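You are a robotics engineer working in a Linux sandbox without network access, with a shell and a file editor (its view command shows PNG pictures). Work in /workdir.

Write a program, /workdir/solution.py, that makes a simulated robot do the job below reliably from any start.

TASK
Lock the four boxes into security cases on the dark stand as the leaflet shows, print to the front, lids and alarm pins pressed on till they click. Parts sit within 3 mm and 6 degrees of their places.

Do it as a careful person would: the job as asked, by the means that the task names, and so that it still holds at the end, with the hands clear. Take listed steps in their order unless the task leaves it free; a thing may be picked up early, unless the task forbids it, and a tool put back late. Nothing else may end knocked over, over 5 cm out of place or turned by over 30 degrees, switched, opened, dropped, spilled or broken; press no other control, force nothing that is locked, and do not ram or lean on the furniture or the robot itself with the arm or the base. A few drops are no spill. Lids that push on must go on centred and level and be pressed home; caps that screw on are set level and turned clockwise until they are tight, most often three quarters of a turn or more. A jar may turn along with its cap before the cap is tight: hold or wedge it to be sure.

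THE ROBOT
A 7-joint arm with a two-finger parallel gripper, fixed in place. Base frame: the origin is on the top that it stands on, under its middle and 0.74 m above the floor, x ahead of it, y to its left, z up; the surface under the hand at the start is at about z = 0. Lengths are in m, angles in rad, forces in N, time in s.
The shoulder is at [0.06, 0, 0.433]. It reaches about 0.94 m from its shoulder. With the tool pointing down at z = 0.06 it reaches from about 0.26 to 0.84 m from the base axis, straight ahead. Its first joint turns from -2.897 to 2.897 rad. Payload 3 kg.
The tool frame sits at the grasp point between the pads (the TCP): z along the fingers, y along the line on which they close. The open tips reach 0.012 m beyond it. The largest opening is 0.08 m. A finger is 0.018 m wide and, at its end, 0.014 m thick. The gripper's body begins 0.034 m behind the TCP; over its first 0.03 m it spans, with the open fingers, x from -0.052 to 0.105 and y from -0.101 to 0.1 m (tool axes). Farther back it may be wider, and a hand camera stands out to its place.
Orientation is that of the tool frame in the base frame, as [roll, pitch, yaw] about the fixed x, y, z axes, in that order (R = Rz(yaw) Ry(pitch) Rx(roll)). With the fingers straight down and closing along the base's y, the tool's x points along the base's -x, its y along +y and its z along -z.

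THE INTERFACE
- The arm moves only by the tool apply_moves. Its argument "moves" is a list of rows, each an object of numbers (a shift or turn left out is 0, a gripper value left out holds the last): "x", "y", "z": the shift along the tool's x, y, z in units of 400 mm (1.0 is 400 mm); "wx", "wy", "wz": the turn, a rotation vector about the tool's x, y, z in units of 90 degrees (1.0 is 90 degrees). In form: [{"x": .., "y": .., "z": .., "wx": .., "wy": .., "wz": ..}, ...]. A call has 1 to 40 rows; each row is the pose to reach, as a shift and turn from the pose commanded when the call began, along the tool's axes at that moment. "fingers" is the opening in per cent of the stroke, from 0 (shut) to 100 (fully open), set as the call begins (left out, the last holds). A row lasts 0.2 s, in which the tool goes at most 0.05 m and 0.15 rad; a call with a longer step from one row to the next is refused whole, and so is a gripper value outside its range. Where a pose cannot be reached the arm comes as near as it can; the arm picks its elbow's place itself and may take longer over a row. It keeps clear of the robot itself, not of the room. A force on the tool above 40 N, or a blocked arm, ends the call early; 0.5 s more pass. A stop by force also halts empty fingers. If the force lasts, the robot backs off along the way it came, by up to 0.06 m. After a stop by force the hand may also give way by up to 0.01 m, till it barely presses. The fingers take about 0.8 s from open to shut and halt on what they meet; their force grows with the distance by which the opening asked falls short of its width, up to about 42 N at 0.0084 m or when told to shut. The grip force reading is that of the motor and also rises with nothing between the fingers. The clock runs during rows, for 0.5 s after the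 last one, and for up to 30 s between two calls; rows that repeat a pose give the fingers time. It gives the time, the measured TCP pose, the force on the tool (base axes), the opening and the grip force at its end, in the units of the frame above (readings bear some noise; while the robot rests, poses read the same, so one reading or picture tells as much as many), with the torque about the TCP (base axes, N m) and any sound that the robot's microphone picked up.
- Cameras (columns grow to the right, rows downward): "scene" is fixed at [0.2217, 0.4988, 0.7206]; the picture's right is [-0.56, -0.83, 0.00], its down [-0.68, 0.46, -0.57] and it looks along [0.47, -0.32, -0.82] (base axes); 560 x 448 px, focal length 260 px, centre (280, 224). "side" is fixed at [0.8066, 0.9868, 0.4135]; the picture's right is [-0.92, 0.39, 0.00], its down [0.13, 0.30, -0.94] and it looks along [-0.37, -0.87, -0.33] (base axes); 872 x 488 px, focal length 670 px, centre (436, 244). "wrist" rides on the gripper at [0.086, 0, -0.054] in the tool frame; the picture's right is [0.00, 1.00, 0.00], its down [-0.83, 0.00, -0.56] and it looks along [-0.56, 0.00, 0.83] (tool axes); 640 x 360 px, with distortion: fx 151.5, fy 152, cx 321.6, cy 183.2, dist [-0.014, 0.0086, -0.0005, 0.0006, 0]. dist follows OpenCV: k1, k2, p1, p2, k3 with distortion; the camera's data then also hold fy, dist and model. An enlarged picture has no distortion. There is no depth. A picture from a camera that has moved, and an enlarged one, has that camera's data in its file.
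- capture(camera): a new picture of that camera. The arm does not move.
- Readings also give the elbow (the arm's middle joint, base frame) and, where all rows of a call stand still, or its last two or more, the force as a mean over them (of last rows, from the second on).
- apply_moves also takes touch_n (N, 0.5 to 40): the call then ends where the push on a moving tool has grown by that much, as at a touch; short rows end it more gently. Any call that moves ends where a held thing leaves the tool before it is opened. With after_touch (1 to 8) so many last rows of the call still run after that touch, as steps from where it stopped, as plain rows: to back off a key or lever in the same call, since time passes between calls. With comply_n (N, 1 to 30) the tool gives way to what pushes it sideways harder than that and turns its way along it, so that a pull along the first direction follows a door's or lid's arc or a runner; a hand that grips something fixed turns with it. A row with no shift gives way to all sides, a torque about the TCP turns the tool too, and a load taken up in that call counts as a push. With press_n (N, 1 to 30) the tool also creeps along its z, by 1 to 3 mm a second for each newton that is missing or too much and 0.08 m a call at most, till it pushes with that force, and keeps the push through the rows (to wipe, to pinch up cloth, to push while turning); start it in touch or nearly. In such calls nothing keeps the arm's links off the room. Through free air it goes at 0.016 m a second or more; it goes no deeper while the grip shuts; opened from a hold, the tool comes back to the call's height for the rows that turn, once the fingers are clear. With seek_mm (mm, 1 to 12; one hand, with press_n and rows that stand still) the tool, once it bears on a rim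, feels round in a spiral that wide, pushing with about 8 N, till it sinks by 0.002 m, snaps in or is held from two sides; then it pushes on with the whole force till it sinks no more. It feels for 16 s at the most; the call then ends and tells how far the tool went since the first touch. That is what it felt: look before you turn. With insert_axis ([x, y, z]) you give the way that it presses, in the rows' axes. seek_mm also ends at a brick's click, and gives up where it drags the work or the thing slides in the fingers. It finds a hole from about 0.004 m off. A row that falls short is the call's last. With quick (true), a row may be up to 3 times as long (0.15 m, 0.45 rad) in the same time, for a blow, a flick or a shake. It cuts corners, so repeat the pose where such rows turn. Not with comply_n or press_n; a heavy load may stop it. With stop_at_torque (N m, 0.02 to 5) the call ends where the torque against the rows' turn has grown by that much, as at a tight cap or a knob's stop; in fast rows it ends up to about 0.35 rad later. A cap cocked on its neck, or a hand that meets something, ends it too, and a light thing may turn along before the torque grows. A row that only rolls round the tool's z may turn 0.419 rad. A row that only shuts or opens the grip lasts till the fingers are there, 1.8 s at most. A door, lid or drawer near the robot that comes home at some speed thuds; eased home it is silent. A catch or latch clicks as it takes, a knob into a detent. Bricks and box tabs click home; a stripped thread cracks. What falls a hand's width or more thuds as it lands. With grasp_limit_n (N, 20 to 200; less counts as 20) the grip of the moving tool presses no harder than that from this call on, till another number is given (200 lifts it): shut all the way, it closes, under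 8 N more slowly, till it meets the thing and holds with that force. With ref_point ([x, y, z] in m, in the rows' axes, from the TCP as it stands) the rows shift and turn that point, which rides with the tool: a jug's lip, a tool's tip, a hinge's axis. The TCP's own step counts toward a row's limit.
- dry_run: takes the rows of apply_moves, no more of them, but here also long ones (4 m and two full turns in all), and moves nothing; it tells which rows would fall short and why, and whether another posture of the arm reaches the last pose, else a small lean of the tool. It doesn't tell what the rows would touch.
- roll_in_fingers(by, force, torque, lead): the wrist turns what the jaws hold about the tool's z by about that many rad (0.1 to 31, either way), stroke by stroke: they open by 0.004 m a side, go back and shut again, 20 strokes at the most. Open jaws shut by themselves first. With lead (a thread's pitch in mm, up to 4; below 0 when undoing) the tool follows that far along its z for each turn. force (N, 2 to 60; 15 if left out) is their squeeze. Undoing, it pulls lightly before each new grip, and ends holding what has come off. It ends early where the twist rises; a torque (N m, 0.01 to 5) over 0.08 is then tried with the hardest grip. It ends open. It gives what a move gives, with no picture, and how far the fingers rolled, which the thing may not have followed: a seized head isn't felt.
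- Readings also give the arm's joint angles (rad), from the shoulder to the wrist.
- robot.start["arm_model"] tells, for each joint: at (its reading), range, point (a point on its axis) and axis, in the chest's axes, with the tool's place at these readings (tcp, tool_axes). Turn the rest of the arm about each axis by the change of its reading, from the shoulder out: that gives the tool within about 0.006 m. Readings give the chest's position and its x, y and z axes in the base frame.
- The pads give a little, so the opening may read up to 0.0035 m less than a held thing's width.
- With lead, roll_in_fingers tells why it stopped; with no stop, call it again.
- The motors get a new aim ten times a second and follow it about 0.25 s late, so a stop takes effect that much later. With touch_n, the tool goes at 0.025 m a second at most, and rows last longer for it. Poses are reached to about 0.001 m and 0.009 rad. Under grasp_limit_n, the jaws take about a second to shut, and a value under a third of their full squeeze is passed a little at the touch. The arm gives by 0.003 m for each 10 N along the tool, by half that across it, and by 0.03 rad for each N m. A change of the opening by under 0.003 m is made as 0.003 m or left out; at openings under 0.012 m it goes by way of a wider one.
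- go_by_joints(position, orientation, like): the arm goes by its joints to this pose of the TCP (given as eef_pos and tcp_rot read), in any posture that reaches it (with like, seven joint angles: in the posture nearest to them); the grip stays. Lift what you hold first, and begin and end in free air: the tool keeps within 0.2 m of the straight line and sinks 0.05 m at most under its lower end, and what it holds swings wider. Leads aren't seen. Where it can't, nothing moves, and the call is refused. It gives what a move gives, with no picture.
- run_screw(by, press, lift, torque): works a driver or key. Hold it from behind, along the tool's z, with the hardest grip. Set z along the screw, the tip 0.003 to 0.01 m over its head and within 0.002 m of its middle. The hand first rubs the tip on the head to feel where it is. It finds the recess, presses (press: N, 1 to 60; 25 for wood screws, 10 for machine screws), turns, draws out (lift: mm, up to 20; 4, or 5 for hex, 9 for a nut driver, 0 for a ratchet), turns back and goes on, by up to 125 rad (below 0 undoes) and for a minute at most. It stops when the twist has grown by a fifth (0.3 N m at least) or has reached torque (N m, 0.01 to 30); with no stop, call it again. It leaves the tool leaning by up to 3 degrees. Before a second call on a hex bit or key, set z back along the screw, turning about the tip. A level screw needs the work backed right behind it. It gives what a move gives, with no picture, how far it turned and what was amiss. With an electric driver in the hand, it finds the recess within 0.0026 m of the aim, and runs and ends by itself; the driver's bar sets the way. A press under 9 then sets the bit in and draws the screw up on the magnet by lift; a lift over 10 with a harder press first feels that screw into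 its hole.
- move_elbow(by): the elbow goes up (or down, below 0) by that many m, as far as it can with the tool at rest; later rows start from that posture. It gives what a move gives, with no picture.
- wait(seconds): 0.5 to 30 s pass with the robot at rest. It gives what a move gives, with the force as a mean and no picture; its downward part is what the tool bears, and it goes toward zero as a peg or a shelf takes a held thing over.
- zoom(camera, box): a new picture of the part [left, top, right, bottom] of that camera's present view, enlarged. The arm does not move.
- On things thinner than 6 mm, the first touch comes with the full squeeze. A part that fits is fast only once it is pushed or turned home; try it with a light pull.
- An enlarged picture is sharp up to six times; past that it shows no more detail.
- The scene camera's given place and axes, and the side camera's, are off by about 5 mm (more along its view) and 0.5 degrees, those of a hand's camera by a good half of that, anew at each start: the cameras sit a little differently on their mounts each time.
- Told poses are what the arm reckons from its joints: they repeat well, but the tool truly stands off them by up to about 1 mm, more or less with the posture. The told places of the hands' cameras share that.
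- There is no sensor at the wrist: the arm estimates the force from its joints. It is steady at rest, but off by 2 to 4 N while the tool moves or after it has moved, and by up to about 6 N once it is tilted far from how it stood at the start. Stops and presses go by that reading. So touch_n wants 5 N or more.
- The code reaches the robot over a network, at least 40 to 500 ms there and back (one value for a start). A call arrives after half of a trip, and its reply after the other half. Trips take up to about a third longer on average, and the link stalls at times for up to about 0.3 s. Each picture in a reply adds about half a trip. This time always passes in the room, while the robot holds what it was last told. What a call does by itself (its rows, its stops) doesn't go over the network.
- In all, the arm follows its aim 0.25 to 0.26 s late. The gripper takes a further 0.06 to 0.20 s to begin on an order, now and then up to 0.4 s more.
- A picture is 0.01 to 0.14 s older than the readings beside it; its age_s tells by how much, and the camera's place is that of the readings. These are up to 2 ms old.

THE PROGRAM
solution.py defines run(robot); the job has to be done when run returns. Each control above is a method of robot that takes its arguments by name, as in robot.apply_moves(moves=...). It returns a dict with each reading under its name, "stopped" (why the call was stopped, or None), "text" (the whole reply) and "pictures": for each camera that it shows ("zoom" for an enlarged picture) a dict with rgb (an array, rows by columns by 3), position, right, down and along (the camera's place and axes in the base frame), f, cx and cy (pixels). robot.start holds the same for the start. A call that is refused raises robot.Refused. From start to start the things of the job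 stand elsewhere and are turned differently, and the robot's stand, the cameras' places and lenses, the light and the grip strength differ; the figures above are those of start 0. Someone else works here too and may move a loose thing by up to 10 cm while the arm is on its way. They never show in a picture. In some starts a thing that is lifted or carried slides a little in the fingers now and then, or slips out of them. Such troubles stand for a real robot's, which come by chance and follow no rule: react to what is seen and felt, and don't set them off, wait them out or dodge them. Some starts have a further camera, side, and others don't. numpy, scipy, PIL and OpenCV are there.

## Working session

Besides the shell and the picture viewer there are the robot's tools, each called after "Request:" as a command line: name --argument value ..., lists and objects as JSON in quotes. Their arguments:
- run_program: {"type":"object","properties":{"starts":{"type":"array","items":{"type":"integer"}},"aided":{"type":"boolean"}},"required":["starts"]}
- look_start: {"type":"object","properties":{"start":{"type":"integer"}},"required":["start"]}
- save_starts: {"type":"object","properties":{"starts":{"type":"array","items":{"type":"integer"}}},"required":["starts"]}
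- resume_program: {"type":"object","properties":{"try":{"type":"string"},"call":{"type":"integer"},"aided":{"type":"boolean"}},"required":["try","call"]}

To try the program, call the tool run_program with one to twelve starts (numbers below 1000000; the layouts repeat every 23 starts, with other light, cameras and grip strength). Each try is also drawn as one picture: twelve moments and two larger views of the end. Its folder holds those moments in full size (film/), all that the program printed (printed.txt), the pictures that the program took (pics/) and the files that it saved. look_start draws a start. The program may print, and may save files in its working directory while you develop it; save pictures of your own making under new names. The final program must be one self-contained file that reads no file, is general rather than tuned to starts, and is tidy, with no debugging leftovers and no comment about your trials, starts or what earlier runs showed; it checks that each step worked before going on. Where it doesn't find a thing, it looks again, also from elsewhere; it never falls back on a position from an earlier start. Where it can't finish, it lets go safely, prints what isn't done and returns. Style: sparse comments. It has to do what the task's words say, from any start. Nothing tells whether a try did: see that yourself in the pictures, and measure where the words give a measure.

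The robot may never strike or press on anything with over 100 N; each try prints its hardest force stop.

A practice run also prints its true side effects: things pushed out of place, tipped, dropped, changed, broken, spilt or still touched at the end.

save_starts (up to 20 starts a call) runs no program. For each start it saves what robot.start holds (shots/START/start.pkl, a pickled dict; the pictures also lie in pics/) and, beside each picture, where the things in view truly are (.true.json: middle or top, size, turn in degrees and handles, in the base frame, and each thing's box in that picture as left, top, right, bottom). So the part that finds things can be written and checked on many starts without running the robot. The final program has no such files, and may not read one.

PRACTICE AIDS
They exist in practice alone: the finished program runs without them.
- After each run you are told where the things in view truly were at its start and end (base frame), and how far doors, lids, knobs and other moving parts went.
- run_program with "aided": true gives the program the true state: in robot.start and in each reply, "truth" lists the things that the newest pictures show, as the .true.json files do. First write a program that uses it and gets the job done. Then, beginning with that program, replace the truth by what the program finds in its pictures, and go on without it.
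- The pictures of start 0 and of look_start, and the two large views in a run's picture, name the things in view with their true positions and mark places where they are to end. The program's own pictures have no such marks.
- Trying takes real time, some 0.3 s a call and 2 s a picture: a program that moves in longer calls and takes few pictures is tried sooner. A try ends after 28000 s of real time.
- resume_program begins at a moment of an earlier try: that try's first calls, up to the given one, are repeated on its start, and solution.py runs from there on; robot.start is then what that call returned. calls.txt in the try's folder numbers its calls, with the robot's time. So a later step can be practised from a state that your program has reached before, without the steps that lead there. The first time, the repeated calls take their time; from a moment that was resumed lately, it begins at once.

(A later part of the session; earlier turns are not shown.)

```bash
cd /workdir; cat src/p1_geometry.py src/p2_things.py
```

```text
"""Locks the four boxes into security cases: cases, boxes, lids, pins, in the leaflet's order.

Things are found by fitting their edges in the pictures. In each thing's own frame x points to
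the right as seen from the front, y to the back and z up. Lengths are in m.
"""
import contextlib
import itertools

import cv2
import numpy as np
from scipy.spatial.transform import Rotation

X, Y, Z = np.eye(3)


class Trouble(Exception):
    """A step that did not work."""


# ---------------------------------------------------------------- geometry

def frame(shift=(0, 0, 0), turn=(0, 0, 0)):
    shift, turn = np.broadcast_arrays(np.asarray(shift, float), np.asarray(turn, float))
    T = np.zeros(shift.shape[:-1] + (4, 4))
    T[..., :3, :3] = Rotation.from_rotvec(turn.reshape(-1, 3).copy()).as_matrix().reshape(T[..., :3, :3].shape)
    T[..., :3, 3], T[..., 3, 3] = shift, 1
    return T


def axes(x, y, z, origin):
    T = np.zeros(np.shape(x)[:-1] + (4, 4))
    T[..., :3, :] = np.stack(np.broadcast_arrays(x, y, z, origin), -1)
    T[..., 3, 3] = 1
    return T


def inv(T):
    return np.linalg.inv(T)


def place(T, points):
    return points @ np.swapaxes(T[..., :3, :3], -1, -2) + (T[:3, 3] if T.ndim == 2 else T[..., None, :3, 3])


def raised(T, height):
    return frame(np.multiply.outer(height, Z)) @ T


def turn_of(T):
    return Rotation.from_matrix(T[:3, :3]).as_rotvec()


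def yaw_of(T):
    return np.arctan2(T[1, 0] - T[0, 1], T[0, 0] + T[1, 1])


def apart(A, B):
    """Distance and angle between two poses."""
    return np.linalg.norm(A[:3, 3] - B[:3, 3]), np.linalg.norm(turn_of(inv(A) @ B))


def dot(a, b):
    return (a * b).sum(-1)


def unit(v):
    return v / np.maximum(np.linalg.norm(v, axis=-1, keepdims=True), 1e-12)


class Blocks:
    """Oriented boxes, each a centre frame and half sizes."""

    def __init__(self, T, half):
        self.T, self.half = T, half

    @staticmethod
    def of(*bounds):
        b = np.reshape(bounds, (-1, 3, 2)).astype(float)
        return Blocks(frame(b.mean(2)), (b[..., 1] - b[..., 0]) / 2)

    @staticmethod
    def join(many):
        many = [Blocks.of(), *many]
        return Blocks(np.concatenate([b.T for b in many]), np.concatenate([b.half for b in many]))

    def at(self, T):
        return Blocks(T[..., None, :, :] @ self.T, self.half)

    def corners(self):
        return place(self.T, self.half[:, None] * np.array(list(itertools.product((-1, 1), repeat=3)))).reshape(-1, 3)

    def near(self, points, reach):
        keep = self.distances(points.reshape(-1, 3)).min(0) < reach
        return Blocks(self.T[keep], self.half[keep])

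    def distances(self, points):
        """Signed distance of each point (..., 3) from each box."""
        local = np.einsum('...ni,...nij->...nj', points[..., None, :] - self.T[..., :3, 3], self.T[..., :3, :3])
        out = np.abs(local) - self.half
        return np.linalg.norm(np.maximum(out, 0), axis=-1) + np.minimum(out.max(-1), 0)

    def gap(self, other):
        """Least gap between these boxes (in any number of poses) and the others, by separating axes."""
        M = inv(self.T)[..., None, :, :] @ other.T
        R, t = M[..., :3, :3], M[..., :3, 3, None]
        Q, a, b = np.abs(R), self.half[..., None, :, None], other.half[:, None, :]
        p, q = [1, 2, 0], [2, 0, 1]
        own = (np.abs(t) - a)[..., 0] - (Q * b).sum(-1)
        theirs = np.abs((R * t).sum(-2)) - (Q * a).sum(-2) - other.half
        crossed = (np.abs(t[..., q, :] * R[..., p, :] - t[..., p, :] * R[..., q, :])
                   - a[..., p, :] * Q[..., q, :] - a[..., q, :] * Q[..., p, :]
                   - b[..., p] * Q[..., q] - b[..., q] * Q[..., p])
        crossed = np.where(Q < .99, crossed / np.sqrt(np.maximum(1 - Q ** 2, .01)), -1)
        gaps = np.maximum(np.maximum(own, theirs).max(-1), crossed.max((-1, -2)))
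        return gaps.min((-1, -2), initial=1)

    def hide(self, eye, points, slack=.0003):
        """Which points lie behind a box as seen from the eye."""
        back = inv(self.T)
        start = place(back, eye[None])
        way = place(back, points) - start
        way[np.abs(way) < 1e-9] = 1e-9
        half = self.half[:, None] - slack
        t0, t1 = (-half - start) / way, (half - start) / way
        enter, leave = np.minimum(t0, t1).max(-1), np.maximum(t0, t1).min(-1)
        return ((enter < leave) & (enter < 1) & (leave > 0)).any(0)


# ---------------------------------------------------------------- the things

WALL, FLOOR, TAB, TAB_HALF, HOLE_OUT, CAP, PLUG = .003, .004, .022, .01, .011, .014, .007
STAND_TOP, POCKET_FLOOR = .026, .008
HEAD, HEAD_RADIUS, SHANK, SHANK_RADIUS = .0155, .0094, .0315, .0027
HALVES = {'tall': (.025, .02, .102), 'wide': (.041, .017, .07)}
ROWS, COLUMNS = {'wide': -.04, 'tall': .04}, (-.07, .055)


def ring(x0, x1, y0, y1, z):
    corners = [(x0, y0, z), (x1, y0, z), (x1, y1, z), (x0, y1, z)]
    return list(zip(corners, corners[1:] + corners[:1]))


def uprights(x0, x1, y0, y1, z0, z1):
    return [((x, y, z0), (x, y, z1)) for x in (x0, x1) for y in (y0, y1)]


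def cuboid(*b):
    return ring(*b[:5]) + ring(*b[:4], b[5]) + uprights(*b)


def circle(x, z, radius, n=16):
    a = np.linspace(0, 2 * np.pi, n + 1)
    points = np.c_[x + radius * np.cos(a) / np.cos(np.pi / n), radius * np.sin(a) / np.cos(np.pi / n), z + 0 * a]
    return list(zip(points, points[1:]))


class Kind:
    """Edges that show, solids that hide, a hull to keep clear of, and zones (bounds, closing axes) to grip."""

    def __init__(self, name, edges, solids, hull=None, zones=(), dips=(), rounds=()):
        self.name, self.zones, self.dips, self.rounds = name, zones, dips, rounds
        self.edges = self.tops = np.reshape(edges, (-1, 2, 3)).astype(float)
        self.solids = solids if isinstance(solids, Blocks) else Blocks.of(*solids)
        self.hull = Blocks.of(*hull) if hull else self.solids

    @staticmethod
    def group(members):
        """One shape made of (kind, pose) pairs; its tops are the level edges that show from anywhere above."""
        edges = [place(T, kind.edges) for kind, T in members]
        whole = Kind(members[0][0].name, np.concatenate(edges), Blocks.join([kind.solids.at(T) for kind, T in members]))
        whole.tops = np.concatenate([e[e[..., 2].min(1) > e[..., 2].max() - (.0035 if kind is PIN else .002 if kind.zones or kind is STAND else 1)]
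                                     for e, (kind, _) in zip(edges, members)])
        return whole


def case_kind(size):
    a, b, h = HALVES[size]
    block, body = (a, a + TAB, -TAB_HALF, TAB_HALF, h - TAB, h - .0002), (-a, a, -b, b, 0, h)
    bar, u, v = .0033, a + .0003, b + .0003
    rim = [(-u, u, -v, bar - v), (-u, u, v - bar, v), (-u, bar - u, -v, v), (u - bar, u, -v, v)]
    posts = [(x, x + bar, y, y + bar, 0, h - WALL) for x in (-u, u - bar) for y in (-v, v - bar)]
    edges = cuboid(*block) + circle(a + HOLE_OUT, h, .0046) + [e for p in posts for e in uprights(*p)]
    for z in (h, h - WALL):
        edges += ring(-u, u, -v, v, z) + ring(bar - u, u - bar, bar - v, v - bar, z)
    zones = [(body, (0, 1, 2)), ((-a,) + block[1:], (0,))]
    return Kind(size + ' case', edges, [block] + posts + [r + (h - WALL, h) for r in rim], [body, block[:4] + (0, h)], zones, (.016, .012, .0095))


def box_kind(size):
    a, b, h = np.array(HALVES[size]) - (.0045, .0045, .013)
    u, v = a - .0003, b - (.0005 if size == 'wide' else .0002)
    body, seen = (-a, a, -b, b, 0, h), (-u, u, -v, v, .0003, h - .0003)
    return Kind(size + ' box', cuboid(*seen), [seen], [body], [(body, (0, 1, 2))], (.012, .0095))


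def lid_kind(size):
    a, b, _ = HALVES[size]
    cap, tab = (-a, a, -b, b, 0, CAP), (a, a + TAB, -TAB_HALF, TAB_HALF, 0, CAP)
    seen = (.0005 - a, a - .0005, .0005 - b, b - .0005, .0004, CAP - .0004)
    plug = (WALL - a, a - WALL, WALL - b, b - WALL, -PLUG, 0)
    edges = cuboid(*seen) + cuboid(*tab) + circle(a + HOLE_OUT, CAP, .0048)
    zones = [(cap, (1,)), (tab, (1,)), ((-a,) + tab[1:], (0,))]
    return Kind(size + ' lid', edges, [seen, tab], [cap, tab, plug], zones, (.012,))


def drum(radius, z0, z1):
    a, b = radius * np.cos(np.pi / 16), radius * np.sin(np.pi / 16) + .0003
    return [Blocks.of((-a, a, -b, b, z0, z1)).at(frame(turn=k * np.pi / 8 * Z)) for k in range(8)]


def pin_kind():
    r, s, shoulder, flat = HEAD_RADIUS, SHANK_RADIUS, HEAD - .0032, .0061
    head = (-r, r, -r, r, 0, HEAD)
    edges = circle(0, HEAD, flat) + circle(0, shoulder, r, 32) + circle(0, 0, r, 32)
    return Kind('pin', edges, Blocks.join(drum(r, 0, shoulder) + drum(flat, 0, HEAD)), [head, (-s, s, -s, s, -SHANK, 0)],
                [(head, (1,))], (.0135,), [(r, 0, shoulder), (s, .004 - SHANK, 0)])


def stand_kind():
    top = STAND_TOP
    edges, solids = cuboid(-.13, .13, -.075, .075, 0, top)[4:], [(-.13, .13, -.075, .075, 0, POCKET_FLOOR)]
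    for size, y in ROWS.items():
        a, b = HALVES[size][0] + .00275, HALVES[size][1] + .00275
        for x in COLUMNS:
            edges += ring(x - a, x + a, y - b, y + b, top) + ring(x - a + .002, x + a - .002, y - b + .002, y + b - .002, top - .003)
        cuts = (-.13, COLUMNS[0] - a, COLUMNS[0] + a, COLUMNS[1] - a, COLUMNS[1] + a, .13)
        half = sorted((0, np.sign(y) * .075))
        solids += [(*cuts[k:k + 2], *half, 0, top) for k in (0, 2, 4)]
        solids += [(-.13, .13, half[0], y - b, 0, top), (-.13, .13, y + b, half[1], 0, top)]
    return Kind('stand', edges, solids, [(-.13, .13, -.075, .075, 0, top)])


def tray_kind(name, *slabs):
    return Kind(name, [e for s in slabs for e in ring(*s[:4], s[5])], slabs)


def leaflet_kind():
    lean = frame(turn=1.075 * X)
    board = Blocks.of((-.21, .21, 0, .3, -.004, 0)).at(lean)
    return Kind('leaflet', place(lean, np.array(ring(-.21, .21, 0, .3, 0))), board)


CASES, BOXES, LIDS = ({size: make(size) for size in HALVES} for make in (case_kind, box_kind, lid_kind))
PIN, STAND, LEAFLET = pin_kind(), stand_kind(), leaflet_kind()
TRAYS = {
    tray_kind('box tray', (-.106, .106, -.082, .068, 0, .016), (-.106, .106, -.128, -.082, 0, .037)):
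        [(BOXES[s], (x, y, .004)) for s, y in ROWS.items() for x in (-.05, .05)]
        + [(PIN, (x, -.105, .037)) for x in (-.075, -.025, .025, .075)],
    tray_kind('case tray', (-.119, .119, -.07, .07, 0, .016)):
        [(CASES[s], (x, y, .004)) for s, y in ROWS.items() for x in (-.0735, .0515)],
    tray_kind('lid tray', (-.12, .12, -.065, .065, 0, .012)):
        [(LIDS[s], (x, y, .012)) for s, y in ROWS.items() for x in (-.0735, .0515)],
}


class Thing:
    """Something on the table, with its pose and the thing that it sits in."""

    def __init__(self, kind, T, seat=None):
        self.kind, self.T, self.seat = kind, T, seat
        self.fitted = self.lost = False

    def within(self, other):
        return self is other or (self.seat is not None and self.seat.within(other))

    def root(self):
        return self if self.seat is None else self.seat.root()
```

```bash
cd /workdir; cat src/p3_arm.py src/p4_grips.py
```

```text
# ---------------------------------------------------------------- the arm's shape

SHOULDER = np.array([.06, 0, .433])
UPPER, KNEE, FORE, WRIST, REACH = .316, .0825, .384, .088, .207
LIMITS = np.array([[-2.862, 2.862], [-1.727, 1.727], [-2.862, 2.862], [.55, 3.036],
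                   [-2.862, 2.862], [-.575, 3.124], [-3.647, 2.076]])
TIP, PAD_BACK, PAD_HALF, STROKE = .012, -.0045, .009, .08
CAMERA = frame((.092, 0, -.064), -.597 * Y)
STALK = frame((.056, 0, -.081), -.42 * Y)
HAND = Blocks.join([
    Blocks.of((-.019, .019, -.103, .103, -.06, -.034), (-.023, .023, -.103, .106, -.125, -.06),
              (-.032, .032, -.045, .045, -.11, -.075), (-.053, -.03, -.017, .017, -.081, -.043),
              (-.04, .04, -.09, .045, -.14, -.108)),
    Blocks.of((-.013, .013, -.013, .013, -.013, .013)).at(CAMERA),
    Blocks.of((-.035, .035, -.005, .005, -.005, .005)).at(STALK)])
HAND_FRONT = Blocks(HAND.T[:2], HAND.half[:2])
TABLE = Blocks.of((-2, 2, -2, 2, -.1, 0))
MOUNT = Blocks.of((-.2, .14, -.125, .22, 0, .1), (-.09, .125, -.095, .095, .1, .115), (-.19, -.11, .13, .21, 0, 1.2))
TRUNK = np.array([[.06, 0, z, r] for z, r in ((.12, .072), (.16, .068), (.2, .063), (.24, .06), (.28, .06),
                                              (.32, .06), (.36, .06), (.4, .06))] + [[0, 0, .13, .09]])


def fingers(width):
    """The two fingers at the given openings, in the tool frame."""
    part = Blocks.of((-PAD_HALF, PAD_HALF, 0, .0145, PAD_BACK, TIP), (-.0105, .0105, .008, .021, -.018, PAD_BACK),
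                     (-.0105, .0105, .012, .027, -.034, -.018))
    side = frame(np.multiply.outer(width, Y / 2))[..., None, :, :] @ part.T
    return Blocks(np.concatenate([side, frame(turn=np.pi * Z) @ side], -3), np.tile(part.half, (2, 1)))


def forward(q):
    """Tool pose, balls round the outer links and balls round the shoulder, for joint angles (..., 7)."""
    c, s = np.cos(q)[..., None], np.sin(q)[..., None]
    c, s = np.moveaxis(c, -2, 0), np.moveaxis(s, -2, 0)
    a2 = c[0] * Y - s[0] * X
    a3 = s[1] * (c[0] * X + s[0] * Y) + c[1] * Z
    a4 = c[2] * a2 + s[2] * np.cross(a3, a2)
    ahead = np.cross(a4, a3)
    a5 = c[3] * a3 + s[3] * ahead
    a6 = c[4] * a4 + s[4] * np.cross(a5, a4)
    across = np.cross(a6, a5)
    z, out = c[5] * a5 + s[5] * across, s[5] * a5 - c[5] * across
    x = -c[6] * out - s[6] * np.cross(z, out)
    elbow = SHOULDER + UPPER * a3 + KNEE * ahead
    wrist = elbow + FORE * a5 - KNEE * np.cross(a4, a5)
    flange = wrist + WRIST * out

    def balls(*items):
        return np.stack([np.concatenate([p, np.full(p.shape[:-1] + (1,), r)], -1) for p, r in items], -2)

    outer = balls((wrist, .05), (wrist + .075 * a6, .05), (wrist - .08 * a5 + .085 * a6, .03),
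                  (wrist - .15 * a5 + .07 * a6, .035), (wrist - .23 * a5, .058), (wrist + .045 * out, .05),
                  (flange - .045 * z, .045), (flange, .046), (flange + .055 * z, .046),
                  (elbow + .05 * a4, .06), (elbow - .05 * a4, .06), (SHOULDER + .19 * a3, .06))
    inner = balls((SHOULDER + .065 * a2, .06), (SHOULDER - .065 * a2, .06), (SHOULDER - .04 * a2 - .06 * Z, .06),
                  (SHOULDER + .04 * a2 + .06 * a3, .06))
    return axes(x, np.cross(z, x), z, flange + REACH * z), outer, inner


def postures(T, step=.16):
    """Joint angles (..., n, 7) along all self-motions that give the tool poses T; NaN where there are none."""
    last, bend, flip = (g.ravel() for g in np.meshgrid(np.arange(LIMITS[6, 0] + .1, LIMITS[6, 1], step), (1, -1), (1, -1)))
    x, y, z, tcp = (T[..., None, :3, k] for k in range(4))
    out = np.sin(last)[:, None] * y - np.cos(last)[:, None] * x
    span = tcp - REACH * z - WRIST * out - SHOULDER
    k0, k1 = UPPER * FORE - KNEE ** 2, KNEE * (UPPER + FORE)
    with np.errstate(invalid='ignore'):
        q4 = np.arctan2(k1, k0) + np.arccos((dot(span, span) - UPPER ** 2 - FORE ** 2 - 2 * KNEE ** 2) / 2 / np.hypot(k0, k1))
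        c4, s4 = np.cos(q4)[..., None], np.sin(q4)[..., None]
        along, aside = FORE + UPPER * c4 + KNEE * s4, KNEE * c4 - UPPER * s4 - KNEE
        q6 = np.arctan2(dot(span, out), dot(span, z)) + bend * np.arccos(along[..., 0] / np.hypot(dot(span, out), dot(span, z)))
        q6 = (q6 + 2) % (2 * np.pi) - 2
        a5 = np.cos(q6)[..., None] * z + np.sin(q6)[..., None] * out
        side = (span - along * a5) / aside
        a3, a4, a6 = c4 * a5 - s4 * side, np.cross(a5, side), np.cross(out, z)
        q1, q2 = np.arctan2(flip * a3[..., 1], flip * a3[..., 0]), flip * np.arccos(a3[..., 2])
    a2 = np.cos(q1)[..., None] * Y - np.sin(q1)[..., None] * X
    q3 = np.arctan2(dot(np.cross(a2, a4), a3), dot(a2, a4))
    q5 = np.arctan2(dot(np.cross(a4, a6), a5), dot(a4, a6))
    return np.stack([q1, q2, q3, q4, q5, q6, last + 0 * q1], -1)


def track(T, q):
    """The posture for the tool pose T that the arm comes to from q with the least motion, or None."""
    for _ in range(25):
        poses = forward(q + 1e-5 * np.eye(8, 7, -1))[0]
        errors = np.c_[(T - poses)[:, :3, 3], .3 * Rotation.from_matrix((T @ inv(poses))[:, :3, :3]).as_rotvec()]
        if np.linalg.norm(errors[0]) < 1e-4:
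            return q
        J = (errors[0] - errors[1:]).T / 1e-5
        give = J * (np.minimum(q - LIMITS[:, 0], LIMITS[:, 1] - q) / .1).clip(.02, 1)
        q = (q + give.T @ np.linalg.solve(J @ give.T + 1e-4 * np.eye(6), errors[0])).clip(*LIMITS.T)
    return None


def arm_gaps(q, room):
    """Gap between the arm's links and the room, and between hand or forearm and the robot's own trunk."""
    T, outer, inner = forward(q)
    to_room = (room.distances(outer[..., :3]) - outer[..., 3:]).min((-1, -2), initial=1)
    trunk = np.concatenate([np.broadcast_to(TRUNK, q.shape[:-1] + TRUNK.shape), inner], -2)
    fore = outer[..., :9, None, :]
    links = np.linalg.norm(fore[..., :3] - trunk[..., None, :, :3], axis=-1) - fore[..., 3] - trunk[..., None, :, 3]
    hand = HAND.distances(place(inv(T), trunk[..., :3])) - trunk[..., 3:]
    return to_room, np.minimum(links.min((-1, -2)), hand.min((-1, -2)))


def squeeze(gap, least, ample):
    """Cost of a tight gap: 0 when ample, 1 at the least that is allowed, infinite below."""
    return np.where(gap >= least, (np.maximum(ample - gap, 0) / (ample - least)) ** 2, np.inf)


def best_posture(T, room):
    """For runs of tool poses (n, m, 4, 4): the cost and the joint angles of the easiest posture along each."""
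    q = postures(T)
    slack = np.nan_to_num(np.minimum(q - LIMITS[:, 0], LIMITS[:, 1] - q), nan=-1)
    cost = 1.5 * squeeze(slack, .03, np.array([.4, .3, .4, .2, .5, .35, .4])).sum(-1)
    cost += np.nan_to_num(q ** 2) @ [.01, 0, .1, 0, .1, 0, 0]
    cost = cost.max(1) + np.nan_to_num(np.ptp(q, axis=1)).max(-1) ** 2 * .15
    rank = np.argsort(cost, 1)[:, :14]
    cost, q = np.take_along_axis(cost, rank, 1), np.take_along_axis(np.swapaxes(q, 1, 2), rank[..., None, None], 1)
    fine = np.isfinite(cost)
    to_room, to_self = arm_gaps(q[fine], room)
    cost[fine] += (squeeze(to_room, .01, .04) + squeeze(to_self, .012, .04)).max(1)
    pick, rows = cost.argmin(1), np.arange(len(cost))
    return cost[rows, pick], q[rows, pick]


# ---------------------------------------------------------------- choosing a grip

class Grips:
    """Ways to hold a part: tool poses in the part's frame, with width, opening and cost."""

    def __init__(self, kind, up=Z):
        found = []
        for bounds, closings in kind.zones:
            low, high = np.reshape(bounds, (3, 2)).T
            for k in closings:
                if abs(up[k]) < .5 and high[k] - low[k] < STROKE - .006:
                    found += self.along_face(kind, low, high, np.eye(3)[k], up)
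        self.round = kind is PIN and up is Z
        T, self.width, cost = (np.array(column) for column in zip(*found))
        self.opening = np.minimum(self.width + .012, STROKE)
        own = np.minimum(fingers(self.width + .002).at(T).gap(kind.hull) + .004, HAND.at(T).gap(kind.hull))
        keep = own > .004
        self.T, self.width, self.opening, self.cost = T[keep], self.width[keep], self.opening[keep], cost[keep]

    @staticmethod
    def along_face(kind, low, high, closing, up):
        size, across = high - low, np.cross(closing, up)
        room = max(np.abs(across) @ size / 2 - PAD_HALF, 0)
        offsets = np.linspace(-room, room, 2 * int(room / .008 + .5) + 1) if room > .004 else [0]
        top = (low + high) / 2 + up * size / 2
        width, centre = closing @ size, kind.hull.T[0, :3, 3]
        for side, tilt, offset, dip in itertools.product((1, -1), np.radians(np.arange(-56, 57, 7)), offsets, kind.dips):
            z, y = np.sin(tilt) * across - np.cos(tilt) * up, side * closing
            tcp = top + offset * across + (TIP * np.cos(tilt) + PAD_HALF * abs(np.sin(tilt)) - dip) * up
            x = np.cross(y, z)
            cost = (tilt ** 2 + (dot(tcp - centre, across) / .05) ** 2 + (kind.dips[0] - dip) * 60
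                    + max(width - .06, 0) * 40 + .15 * (1 - x[0]) * (kind is not PIN) + 3 * max(-x @ up - .3, 0))
            yield axes(x, y, z, tcp), width, cost

    def rate(self, T, rise, room, most):
        """For each grip that costs under the most: its cost on the part at T, the tool's pose and the posture."""
        spins = 1 if not self.round else 18 if np.isfinite(most) else 40
        tools = (T @ frame(turn=np.outer(np.arange(spins), 2 * np.pi / spins * Z)))[None] @ self.T[:, None]
        cost, q = np.full(tools.shape[:2], np.inf), np.zeros(tools.shape[:2] + (7,))
        rows = np.arange(len(cost))
        tried = self.cost < most
        if tried.any():
            cost[tried] = hand_cost(tools[tried], self.opening[tried, None], room)
        tried = cost + self.cost[:, None] < most
        if tried.any():
            extra, run = best_posture(raised(tools[tried][:, None], np.array([0, rise])), room)
            cost[tried], q[tried] = cost[tried] + extra, run[:, 0]
        cost[~tried] = np.inf
        spin = cost.argmin(1)
        return cost[rows, spin], tools[rows, spin], q[rows, spin]


def hand_cost(T, opening, room):
    """Cost of the hand's nearness to the room, for tool poses T."""
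    body = HAND.at(T).gap(room.near(T[..., :3, 3], .19))
    tips = fingers(opening + 0 * body).at(T).gap(room.near(T[..., :3, 3], .08))
    return squeeze(body, .003, .012) + .3 * squeeze(tips, .0008, .0015)
```

```bash
cd /workdir; cat src/p5_sight.py
```

```text
# ---------------------------------------------------------------- fitting edges in pictures

class View:
    """An enlarged, hence undistorted, picture and the pose of its camera."""

    def __init__(self, picture, correction):
        u, _, v = np.linalg.svd(np.c_[picture['right'], picture['down'], picture['along']])
        self.T = axes(*(u @ v).T, picture['position']) @ correction
        self.rgb, self.f = picture['rgb'], picture['f']
        self.centre = np.array([picture['cx'], picture['cy']]) - .5
        self.image = cv2.GaussianBlur(np.sqrt(self.rgb.astype(np.float32) + 12), (0, 0), .9)
        self.field, self.noise = edge_field(self.image)

    def pixels(self, local):
        return self.centre + self.f * local[..., :2] / np.maximum(local[..., 2:], 1e-3)

    def project(self, T, points):
        return self.pixels(place(inv(self.T) @ T, points))

    def holds(self, uv, margin=4):
        return ((uv > margin) & (uv < np.array(self.rgb.shape[1::-1]) - 1 - margin)).all(-1)

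    def edges_near(self, uv, along, reach):
        """The likeliest edge across each point: its offset in pixels, and a weight."""
        normal, steps = along @ [[0, 1], [-1, 0]], np.arange(-reach - 1, reach + 1.01, .5)
        line = uv[:, None] + steps[:, None] * normal[:, None]
        profile = np.mean([read(self.image, line + k * along[:, None], cv2.INTER_CUBIC) for k in (-3, -1.5, 0, 1.5, 3)], 0)
        slope = np.linalg.norm(profile[:, 2:] - profile[:, :-2], axis=2) / self.noise
        before, at, after, steps = slope[:, :-2], slope[:, 1:-1], slope[:, 2:], steps[2:-2]
        merit = ((at >= after) & (at > before)) * at / (at + 4) * np.exp(-(steps / reach) ** 2)
        k = np.arange(len(uv)), merit.argmax(1)
        between = (before[k] - after[k]) / np.minimum(before[k] - 2 * at[k] + after[k], -1e-6) / 4
        return steps[k[1]] + between.clip(-.5, .5), normal, (merit[k] > 0) * at[k] ** 2 / (at[k] ** 2 + 9)


def read(image, uv, how=cv2.INTER_LINEAR):
    table = uv.reshape(len(uv), -1, 2).astype(np.float32)
    return cv2.remap(image, table, None, how, borderMode=cv2.BORDER_REPLICATE).reshape(uv.shape[:-1] + (-1,))


def edge_field(image):
    """Edge directions as vectors at the doubled angle, of a length up to 1, and the level of the grain."""
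    gy, gx = np.gradient(image, axis=(0, 1))
    tensor = cv2.GaussianBlur(np.dstack([dot(gx, gx) - dot(gy, gy), 2 * dot(gx, gy), dot(gx, gx) + dot(gy, gy)]), (0, 0), .7)
    noise = max(np.sqrt(np.quantile(tensor[..., 2], .35)), .012)
    return tensor[..., :2] / (tensor[..., 2:] + 9 * noise ** 2), noise


def doubled(along):
    return np.stack([along[..., 1] ** 2 - along[..., 0] ** 2, -2 * along[..., 0] * along[..., 1]], -1)


def dots(edges, step):
    """Points along edges, and the edges' directions there."""
    run = edges[:, 1] - edges[:, 0]
    counts = np.maximum(np.linalg.norm(run, axis=1) // step, 1).astype(int)
    which = np.repeat(np.arange(len(edges)), counts)
    return edges[which, 0] + run[which] * np.concatenate([(np.arange(n) + .5) / n for n in counts])[:, None], unit(run[which])


class Sighting:
    """The edge points of a thing that a view should show."""

    def __init__(self, view, kind, T, hiders):
        eye = place(inv(T), view.T[:3, 3])
        side = unit(np.cross(Z, eye))
        limbs = np.reshape([[z * Z + r * s * side for z in ends] for r, *ends in kind.rounds for s in (1, -1)], (-1, 2, 3))
        points, ways = dots(np.concatenate([kind.edges, limbs]), max(.001, 4 * np.linalg.norm(eye) / view.f))
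        facing = ~kind.solids.hide(eye, points)
        seen = facing & view.holds(view.project(T, points)) & ~hiders.hide(view.T[:3, 3], place(T, points))
        self.view, self.points, self.ways = view, points[seen], ways[seen]
        self.share = seen.sum() / facing.sum() if seen.sum() >= 12 else 0

    def trace(self, T):
        uv = self.view.project(T, self.points)
        return uv, unit(self.view.project(T, self.points + 1e-4 * self.ways) - uv)

    def score(self, T):
        """How well the picture's edges lie along the thing's: near 0 by chance, 1 at best."""
        if not self.share:
            return 0
        uv, along = self.trace(T)
        return dot(read(self.view.field, uv), doubled(along)).mean()


def adjust(sightings, poses, sigma, x, reaches=(3, 2, 1.5)):
    """Refines the parameters x, where poses(x) gives a pose for each sighting and sigma their prior spread."""
    for reach in reaches:
        rows = []
        nudged = [poses(x + dx) for dx in 1e-5 * np.eye(len(x))]
        for k, (s, T) in enumerate(zip(sightings, poses(x))):
            uv, along = s.trace(T)
            offset, normal, weight = s.view.edges_near(uv, along, reach)
            moved = s.view.project(np.array([n[k] for n in nudged]), s.points)
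            rows.append((dot(moved - uv, normal).T / 1e-5, offset, weight))
        J, offset, weight = map(np.concatenate, zip(*rows))
        step = np.zeros(len(x))
        for _ in range(6):
            w = weight / (1 + ((J @ step - offset) / (.3 * reach)) ** 2) / 2
            step = np.linalg.solve(J.T @ (J * w[:, None]) + np.diag(sigma ** -2), J.T @ (w * offset) - x / sigma ** 2)
        x = x + step
    return x


def locate(view, kind, T, spread, hiders, pivot=None):
    """Best pose of a thing near T and its score; spread bounds the shifts and turns in the pivot's axes."""
    pivot, spread = T if pivot is None else pivot, np.array(spread)
    rest = inv(pivot) @ T

    def pose(x):
        return pivot @ frame(x[..., :3], x[..., 3:]) @ rest

    first = Sighting(view, kind, T, hiders)
    if not first.share:
        return T, 0
    thin = slice(None, None, len(first.points) // 250 + 1)
    points, (uv, along) = first.points[thin], (a[thin] for a in first.trace(T))
    travel = np.linalg.norm(view.project(pose(np.diag(spread)), points) - uv, axis=-1).mean(1)
    grain = next(g for g in 2.5 * 1.15 ** np.arange(40) if np.prod(2 * (travel // g) + 1) < 5000)
    grid = [np.arange(-n, n + 1) * s / (n + .5) for n, s in zip(travel // grain, spread)]
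    grid = np.stack(np.meshgrid(*grid), -1).reshape(-1, 6)
    field = cv2.GaussianBlur(view.field, (0, 0), .35 * grain)
    merit = dot(read(field, view.project(pose(grid), points)), doubled(along)).mean(1)
    found = []
    for _ in range(3):
        x = grid[merit.argmax()]
        merit[np.linalg.norm((grid - x) / spread * travel, axis=1) < 2.2 * grain] = -1
        sighting = Sighting(view, kind, pose(x), hiders)
        if sighting.share:
            x = adjust([sighting], lambda x: [pose(x)], spread / 2, x, (grain, 2, 1.5))
            found.append((pose(x), sighting.score(pose(x))))
    return max(found, key=lambda f: f[1], default=(T, 0))


def search(view, group, centre, radius, yaws, cell=.004):
    """Likely level poses of a group within the radius of the centre, best first."""
    points, ways = dots(group.tops, 2.5 * cell)
    points, ways = points[np.abs(ways[:, 2]) < .3], ways[np.abs(ways[:, 2]) < .3]
    n, rim = int(radius / cell), int(np.linalg.norm(points[:, :2], axis=1).max() / cell) + 2
    ticks = np.arange(-n - rim, n + rim + 1) * cell
    ground = np.stack(np.broadcast_arrays(ticks[None] + centre[0], ticks[:, None] + centre[1], 0), -1)
    image = cv2.GaussianBlur(view.image, (0, 0), max(.3 * view.f * cell / np.linalg.norm(view.T[:3, 3] - centre), .3))
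    levels, level_of = np.unique(np.round((points[:, 2] + centre[2]) / cell) * cell, return_inverse=True)
    fields = [edge_field(read(image, uv))[0] * view.holds(uv)[..., None]
              for uv in (view.project(np.eye(4), ground + level * Z) for level in levels)]
    found = []
    for yaw in yaws:
        T, total = frame(turn=yaw * Z), 0
        cells = np.round(place(T, points)[:, :2] / cell).astype(int) + rim
        for (i, j), way, level in zip(cells, doubled(place(T, ways)).astype(np.float32), level_of):
            total = total + fields[level][j:j + 2 * n + 1, i:i + 2 * n + 1] @ way
        j, i = np.unravel_index(total.argmax(), total.shape)
        found.append((total[j, i], frame(ground[j + rim, i + rim] + centre[2] * Z, yaw * Z)))
    best = []
    for _, T in sorted(found, key=lambda f: -f[0]):
        if all(apart(T, B)[0] > .015 or apart(T, B)[1] > .3 for B in best):
            best.append(T)
    return best[:3]


def finger_marks(width):
    """The edges of the pads that the hand camera sees, in the tool frame."""
    near, far, back, tip = .0094, -.0079, PAD_BACK, .0107
    marks = np.array([((near, .0093, -.0035), (near, .0093, .009)), ((near, .01425, -.0035), (near, .01425, .009)),
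                      ((near, .001, back), (near, .007, back)), ((far, .001, back), (far, .007, back)),
                      ((.008, .0081, back), (-.008, .0081, back)), ((near, .0098, tip), (near, .0132, tip))]) + width / 2 * Y
    return Kind('fingers', np.concatenate([marks, marks * (1, -1, 1)]), [])
```

```bash
cd /workdir; cat src/p6_motion.py src/p7_scene.py
```

```text
# ---------------------------------------------------------------- moving the arm

def between(A, B, fractions):
    fractions = np.asarray(fractions)[:, None]
    T = frame(turn=fractions * turn_of(B @ inv(A))) @ A
    T[:, :3, 3] = A[:3, 3] + fractions * (B - A)[:3, 3]
    return T


def eased(A, B, pace=.035):
    """A straight run of poses that starts and ends gently."""
    distance, angle = apart(A, B)
    t = np.linspace(0, 1, int(1.5 * max(distance / pace, angle / .12)) + 3)[1:]
    return list(between(A, B, t * t * (3 - 2 * t)))


def steady(A, B, pace):
    return list(between(A, B, np.linspace(0, 1, int(apart(A, B)[0] / pace) + 2)[1:]))


class Space:
    """The postures that keep the arm, and the body that it carries, a margin off the room and off the robot."""

    def __init__(self, room, body, margin):
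        self.room, self.body, self.margin = room, body, margin

    def clear(self, q0, q1):
        q = np.linspace(q0, q1, int(np.abs(q1 - q0).max() / .04) + 1)
        T = forward(q)[0]
        to_room, to_self = arm_gaps(q, self.room)
        to_trunk = self.body.distances(place(inv(T), TRUNK[:, :3])) - TRUNK[:, 3:]
        return (min(to_room.min(), to_self.min(), to_trunk.min()) > self.margin / 2 and T[:, 2, 2].max() < .3
                and self.body.at(T).gap(self.room.near(T[:, :3, 3], .22)).min() > self.margin)

    def column(self, T, q, least):
        """The clear postures straight above T, each with its rise and the tool's height."""
        found = []
        for rise in np.r_[np.arange(0, least, .02), least + np.arange(0, .24, .015)]:
            q = track(raised(T, rise), q)
            if q is None or rise and min(arm_gaps(q, self.room)) < .004:
                break
            if rise >= least and self.clear(q, q):
                found.append((rise, T[2, 3] + rise, q))
        return found

    def route(self, starts, goals):
        """How far to rise in one column, and the postures to swing through to the other; none if no way is found."""
        def cost(pair):
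            (rise, start, _), (drop, goal, _) = pair
            return max(start, goal) + .3 * (rise + drop) + .02 * (rise > 0)

        if not (starts and goals):
            return 0, []
        for (rise, _, q0), (_, _, q1) in sorted(itertools.product(starts, goals), key=cost):
            if self.clear(q0, q1):
                return rise, [q1]
        trees = [[[q] for *_, q in column[:7:2]] for column in (starts, goals)]
        middle, chance = (starts[0][2] + goals[0][2]) / 2, np.random.default_rng(0)
        for k, spread in enumerate(np.linspace(.15, 1, 1200)):
            via = (middle + spread * chance.normal(size=7)).clip(LIMITS[:, 0] + .1, LIMITS[:, 1] - .1)
            if not self.clear(via, via):
                continue
            nearest = [min(tree, key=lambda path: np.linalg.norm(path[-1] - via)) for tree in trees]
            joins = [self.clear(path[-1], via) for path in nearest]
            if all(joins):
                way = self.shortened(nearest[0] + [via] + nearest[1][::-1])
                return next(rise for rise, _, q in starts if q is way[0]), way[1:]
            if any(joins) and k > 300:
                side = joins.index(True)
                trees[side].append(nearest[side] + [via])
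        return 0, []

    def shortened(self, way):
        skip = next(k for k in range(len(way) - 1, 0, -1) if k == 1 or self.clear(way[0], way[k]))
        return way[:1] + (self.shortened(way[skip:]) if skip < len(way) - 1 else way[skip:])


class Arm:
    """The robot's moves, in base-frame poses."""

    def __init__(self, robot):
        self.robot, self.clicks, self.least_width = robot, 0, -1
        self.note(robot.start)
        self.aim = self.T

    def note(self, reply, aim=None):
        self.T = frame(reply['eef_pos'], Rotation.from_euler('xyz', reply['tcp_rot']).as_rotvec())
        self.q, self.force = np.array(reply['joint angles']), np.array(reply['wrist_force'])
        self.width, self.stopped = reply['grip_width'], reply['stopped']
        self.aim = self.T if self.stopped else aim
        self.clicks += any(word in line for line in reply['text'].splitlines() if line.startswith('heard') for word in ('click', 'snap'))
        if self.width < self.least_width:
            raise Trouble('the part slipped out of the fingers')

    def follow(self, poses, opening=None, **options):
        """Runs through the poses; false if the arm was stopped."""
        if opening is not None:
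            options['fingers'] = float(np.clip(100 * opening / STROKE, 0, 100))
        for k in range(0, len(poses), 40):
            part = poses[k:k + 40]
            rows = [np.r_[D[:3, 3] / .4, turn_of(D) / (np.pi / 2)].tolist() for D in inv(self.aim) @ part]
            moves = [dict(zip(('x', 'y', 'z', 'wx', 'wy', 'wz'), row)) for row in rows]
            self.note(self.robot.apply_moves(moves=moves, **options), part[-1])
            if self.stopped:
                return False
        return True

    def glide(self, T, opening=None):
        """Goes straight to T through free air."""
        if not self.follow(eased(self.aim, T), opening) or apart(self.T, T)[0] > .004:
            self.aim = self.T
            raise Trouble('the arm fell short of its aim')

    def feel(self, T, pace, force):
        """Goes straight toward T; false if it met that force on the way."""
        return self.follow(steady(self.aim, T, pace), touch_n=force)

    def grip(self, opening):
        self.least_width = -1
        self.follow([self.aim], opening)

    def swing(self, q):
        """Goes to a posture along the straight line between the joint angles, in hops that hardly bow."""
        def flat(q0, q1):
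            path = forward(np.linspace(q0, q1, 15))[0][:, :3, 3]
            bow = np.linalg.norm(path - np.linspace(path[0], path[-1], 15), axis=1).max()
            return bow < .16 and path[:, 2].min() > min(path[0, 2], path[-1, 2]) - .035

        hops = next(h for h in (np.linspace(self.q, q, n) for n in itertools.count(2)) if all(map(flat, h, h[1:])))
        for q in hops[1:]:
            T = forward(q)[0]
            try:
                self.note(self.robot.go_by_joints(position=T[:3, 3].tolist(), like=q.tolist(),
                                                  orientation=Rotation.from_matrix(T[:3, :3]).as_euler('xyz').tolist()), T)
            except self.robot.Refused:
                self.follow(list(forward(np.linspace(self.q, q, int(np.abs(q - self.q).sum() / .06) + 2))[0]))
            if self.stopped:
                raise Trouble('the arm was stopped on its way')

    def rise(self, height, way=Z):
        """Goes straight up by that much, or as far as the arm can."""
        q = self.q
        goals = [T for T in frame(np.linspace(0, height * way, 6)[1:]) @ self.aim if q is not None and (q := track(T, q)) is not None]
        if goals and not self.follow(eased(self.aim, goals[-1])):
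            raise Trouble('the arm was stopped on its way up')
        if apart(self.aim, self.T)[0] > .004:
            self.aim = self.T

    def travel(self, T, q, least, room, load=Blocks.of()):
        """Goes over everything in the room to a place at least so high above T, where the posture would be q."""
        body = Blocks.join([HAND, fingers(self.width), load])
        for margin in (.018, .018, .009, .009, .004):
            space = Space(room, body, margin)
            rise, stops = space.route(space.column(forward(self.q)[0], self.q, 0), space.column(T, q, least))
            if rise:
                self.rise(rise + .003)
            if stops and Space(room, body, .6 * margin).clear(self.q, stops[0]):
                for stop in stops:
                    self.swing(stop)
                return
        raise Trouble('no clear way for the arm')


# ---------------------------------------------------------------- what is where

STANDING = (.007, .007, .0012, .004, .004, .1)
HELD = (.007, .0006, .007, .012, .15, .012)
SEATED = (.002, .002, .001, .004, .004, .03)
RESTING = (.007, .007, .0015, .002, .002, .03)
ROUGH = (.012, .012, .004, .01, .01, .08)
LEAFLET_PLACE = np.array([.1, .1, 0])
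SEEN, SURE = .5, .62


class Scene:
    """The things on the table and the cameras that see them."""

    def __init__(self, robot, arm):
        self.robot, self.arm, self.things, self.correction = robot, arm, [], np.eye(4)
        self.mount = inv(arm.T) @ View(robot.start['pictures']['wrist'], np.eye(4)).T

    def add(self, kind, T, seat=None):
        self.things.append(Thing(kind, T, seat))
        return self.things[-1]

    def shift(self, thing, T):
        change = T @ inv(thing.T)
        for other in self.things:
            if other.within(thing):
                other.T = change @ other.T

    def room(self, *without):
        return Blocks.join([TABLE, MOUNT] + [t.kind.hull.at(t.T) for t in self.things if t not in without and not t.lost])

    def hiders(self, *without):
        return Blocks.join([fingers(self.arm.width).at(self.arm.T), HAND_FRONT.at(self.arm.T)]
                           + [t.kind.solids.at(t.T) for t in self.things if t not in without and not t.lost])

    def family(self, root):
        return [t for t in self.things if t.within(root)]

    def group(self, root):
        return Kind.group([(t.kind, inv(root.T) @ t.T) for t in self.family(root)])

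    def look(self, points, margin=.012):
        """An enlarged picture of these points from the hand camera."""
        lens = self.robot.start['pictures']['wrist']
        size = np.array(lens['rgb'].shape[1::-1])
        local = place(inv(self.arm.T @ self.mount), points.reshape(-1, 3))
        depth = np.maximum(local[:, 2:], .02)
        uv = (lens['cx'], lens['cy']) + lens['f'] * local[:, :2] / depth
        low, high = (uv - lens['f'] * margin / depth).min(0).clip(0, size), (uv + lens['f'] * margin / depth).max(0).clip(0, size)
        half = np.maximum((high - low) / 2, size / 8)
        centre = ((low + high) / 2).clip(half, size - half)
        reply = self.robot.zoom(camera='wrist', box=np.r_[centre - half, centre + half].tolist())
        return View(reply['pictures']['zoom'], self.correction)

    def look_at(self, *things):
        return self.look(np.concatenate([place(t.T, t.kind.edges) for t in things]))

    def find(self, view, thing, spread=STANDING, pivot=None):
        """Brings a thing's pose up to date if the view shows it about where it was."""
        if thing.kind is PIN and pivot is None:
            spread = (*spread[:5], 1e-3)
        T, score = locate(view, thing.kind, thing.T, spread, self.hiders(thing).near(np.linspace(view.T[:3, 3], thing.T[:3, 3], 6), .16), pivot)
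        if score > SEEN:
            self.shift(thing, T)
        return score > SEEN

    def align(self, view, root):
        """The same for a thing and all that sits in it, taken as one piece."""
        T, score = locate(view, self.group(root), root.T, RESTING, self.hiders(*self.family(root)))
        if score > SEEN:
            self.shift(root, T)
        return score > SEEN

    def calibrate(self, stand):
        """Finds how the hand camera sits on its mount, from the fingers and the level top of the stand."""
        marks, tool, nothing = finger_marks(self.arm.width), self.arm.T, Blocks.of()
        near, far = self.look(place(tool, marks.edges)), self.look_at(stand)
        pads = locate(near, marks, tool, (.008, .008, .008, .001, .001, .001), nothing)[0]
        first = inv(near.T) @ tool @ inv(pads) @ near.T
        seen = locate(far, STAND, stand.T, (.016, .016, .012, .02, .02, .06), self.hiders(stand))[0]
        level = far.T @ first @ inv(far.T) @ seen
        level = frame(level[:3, 3] * (1, 1, 0), yaw_of(level) * Z)
        sightings = [Sighting(near, marks, pads, nothing), Sighting(far, STAND, seen, self.hiders(stand))]
        if not all(s.share for s in sightings):
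            return False

        def poses(x):
            undo = near.T @ inv(frame(x[:3], x[3:6])) @ inv(near.T)
            return [undo @ tool, undo @ level @ frame(x[6:9], x[9:])]

        sigma = np.array([.004] * 3 + [.006] * 3 + [.005, .005, .0007, .0007, .0007, .02])
        x = adjust(sightings, poses, sigma, np.r_[first[:3, 3], np.zeros(9)], (7, 5, 3, 2, 1.5, 1.5))
        if min(s.score(T) for s, T in zip(sightings, poses(x))) < SEEN:
            return False
        self.correction, stand.T = self.correction @ frame(x[:3], x[3:6]), level @ frame(x[6:9], x[9:])
        return True

    def go_and_see(self, points, room=None, avoid=()):
        """Takes the hand camera to where it sees these points from near by, and from a new side."""
        room, options = room or self.room(), []
        middle = (points.min(0) + points.max(0)) / 2
        for yaw, tilt, distance in itertools.product(np.arange(12) * np.pi / 6, np.arange(-.9, .6, .24), (.16, .22, .3, .4, .5, .6)):
            T = frame(turn=yaw * Z) @ frame(turn=(np.pi + tilt) * Y)
            T[:3, 3] = middle - place(T @ self.mount, distance * unit(Z - .2 * Y))
            eye, local = (T @ self.mount)[:3, 3], place(inv(T @ self.mount), points)
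            slope = local[:, :2] / np.maximum(local[:, 2:], 1e-3)
            missed = (np.abs(slope[:, 0]) > 1.5) | (slope[:, 1] < -1.1) | (slope[:, 1] > .35) | room.hide(eye, points + .003 * Z)
            repeated = sum(max(dot(unit(eye - middle), unit(old - middle)) - .8, 0) for old in avoid)
            options.append((T, 6 * missed.mean() + 2 * distance + 1 - unit(eye - middle)[2] + 6 * repeated))
        T, cost = map(np.array, zip(*options))
        extra, q = best_posture(T[:, None], room)
        cost += .5 * extra + squeeze(Blocks.join([HAND, fingers(STROKE)]).at(T).gap(room), .025, .04)
        cost += .08 * np.nan_to_num(np.abs(q[:, 0] - self.arm.q)).max(1)
        if not np.isfinite(cost.min()):
            raise Trouble('no place to look from')
        self.arm.travel(T[cost.argmin()], q[cost.argmin(), 0], 0, room)
        return (self.arm.T @ self.mount)[:3, 3]

    def seek(self, root, views, centre, radius, swing=np.pi):
        """Searches the views for a thing together with what sits in it; gives how well it was seen."""
        if root.kind is LEAFLET:
            front = self.trays['lid tray'].T
            centre, radius, yaws = place(front, LEAFLET_PLACE), .13, yaw_of(front) + np.arange(-.3, .31, .06)
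        else:
            yaws = yaw_of(root.T) + np.arange(-swing, swing, .087)
        group, best, hand = self.group(root), (root.T, 0), self.hiders(*self.things)
        for view in views:
            for T in search(view, group, centre * (1, 1, 0), radius, yaws):
                T, score = locate(view, group, T, ROUGH, hand)
                best = max(best, (T, score * min(2 * Sighting(view, group, T, hand).share, 1) ** .5), key=lambda b: b[1])
        if best[1] > SEEN:
            self.shift(root, frame(best[0][:3, 3] * (1, 1, 0), yaw_of(best[0]) * Z))
        return best[1]

    def corners(self, things):
        return np.concatenate([t.kind.hull.at(t.T).corners() for t in things])

    def survey(self):
        """Finds the stand, the trays with their parts and the leaflet, and calibrates the hand camera."""
        arm, aloft = self.arm, Blocks.join([MOUNT, TABLE.at(frame(.27 * Z))])
        self.stand, self.leaflet, self.trays = self.add(STAND, np.eye(4)), self.add(LEAFLET, np.eye(4)), {}
        for kind, pockets in TRAYS.items():
            self.trays[kind.name] = tray = self.add(kind, np.eye(4))
            for part, spot in pockets:
                self.add(part, frame(spot), tray)
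        arm.rise(max(.32 - arm.T[2, 3], .001))
        missing = [self.stand, *self.trays.values()]
        views = [View(p, np.eye(4)) for p in self.robot.start['pictures'].values()]
        spots = np.array([(x, y, 0) for x in np.arange(-.3, .9, .05) for y in np.arange(-.9, .91, .05)])
        spots = spots[(np.linalg.norm(spots, axis=1) < .9) & (MOUNT.distances(spots).min(1) > .08)]
        centre, radius = .3 * X, .72
        while missing := [t for t in missing if self.seek(t, views, centre, radius) < SURE]:
            found = [t.T[:3, 3] for t in (self.stand, *self.trays.values()) if t not in missing]
            spots = spots[[all(np.linalg.norm(spot - p) > .17 for p in found) for spot in spots]]
            if not len(spots):
                raise Trouble('not found: ' + ', '.join(t.kind.name for t in missing))
            centre, radius = spots[np.linalg.norm(spots - (found or [.45 * X])[0], axis=1).argmin()], .4
            spots, views = spots[np.linalg.norm(spots - centre, axis=1) > .17], []
            area = centre + np.array([(x, y, 0) for x in (-.22, 0, .22) for y in (-.22, 0, .22)])
            with contextlib.suppress(Trouble):
                self.go_and_see(area, aloft)
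                views = [self.look(area, .1)]
        eyes, self.leaflet.T = [], self.trays['lid tray'].T @ frame(LEAFLET_PLACE)
        for _ in range(3):
            eyes.append(self.go_and_see(self.corners(self.things[:1] + self.things[2:]), aloft, eyes))
            if self.seek(self.stand, [self.look(self.corners([self.stand]), .06)], self.stand.T[:3, 3], .12) > SEEN and self.calibrate(self.stand):
                return self.review(eyes[-1:])
        raise Trouble('the stand is not seen well')

    def review(self, eyes=()):
        """Looks at everything again, from other sides if need be; parts that are not in their places count as lost."""
        eyes, todo = list(eyes), [t for t in self.things if not t.lost]
        for attempt in range(3):
            if attempt or not eyes:
                eyes.append(self.go_and_see(self.corners([t for t in todo if t.kind is not LEAFLET] or todo), avoid=eyes))
            for root in [t for t in self.things if t.seat is None and any(u.within(t) for u in todo)]:
                family = self.family(root)
                view = self.look(self.corners(family), .1 if root.kind is LEAFLET else .03)
                if root in todo and not root.kind.zones:
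                    if self.seek(root, [view], root.T[:3, 3], .03, .2) < SURE:
                        wide = self.look(self.corners(family), .13)
                        if self.seek(root, [wide], root.T[:3, 3], .13, .8) < SEEN:
                            continue
                        view = self.look(self.corners(family), .03)
                    todo.remove(root)
                todo = [t for t in todo if not (t in family and (t.fitted or self.find(view, t)))]
            if not todo:
                break
        for thing in todo:
            if thing.kind.zones:
                thing.lost, thing.seat = True, None
```

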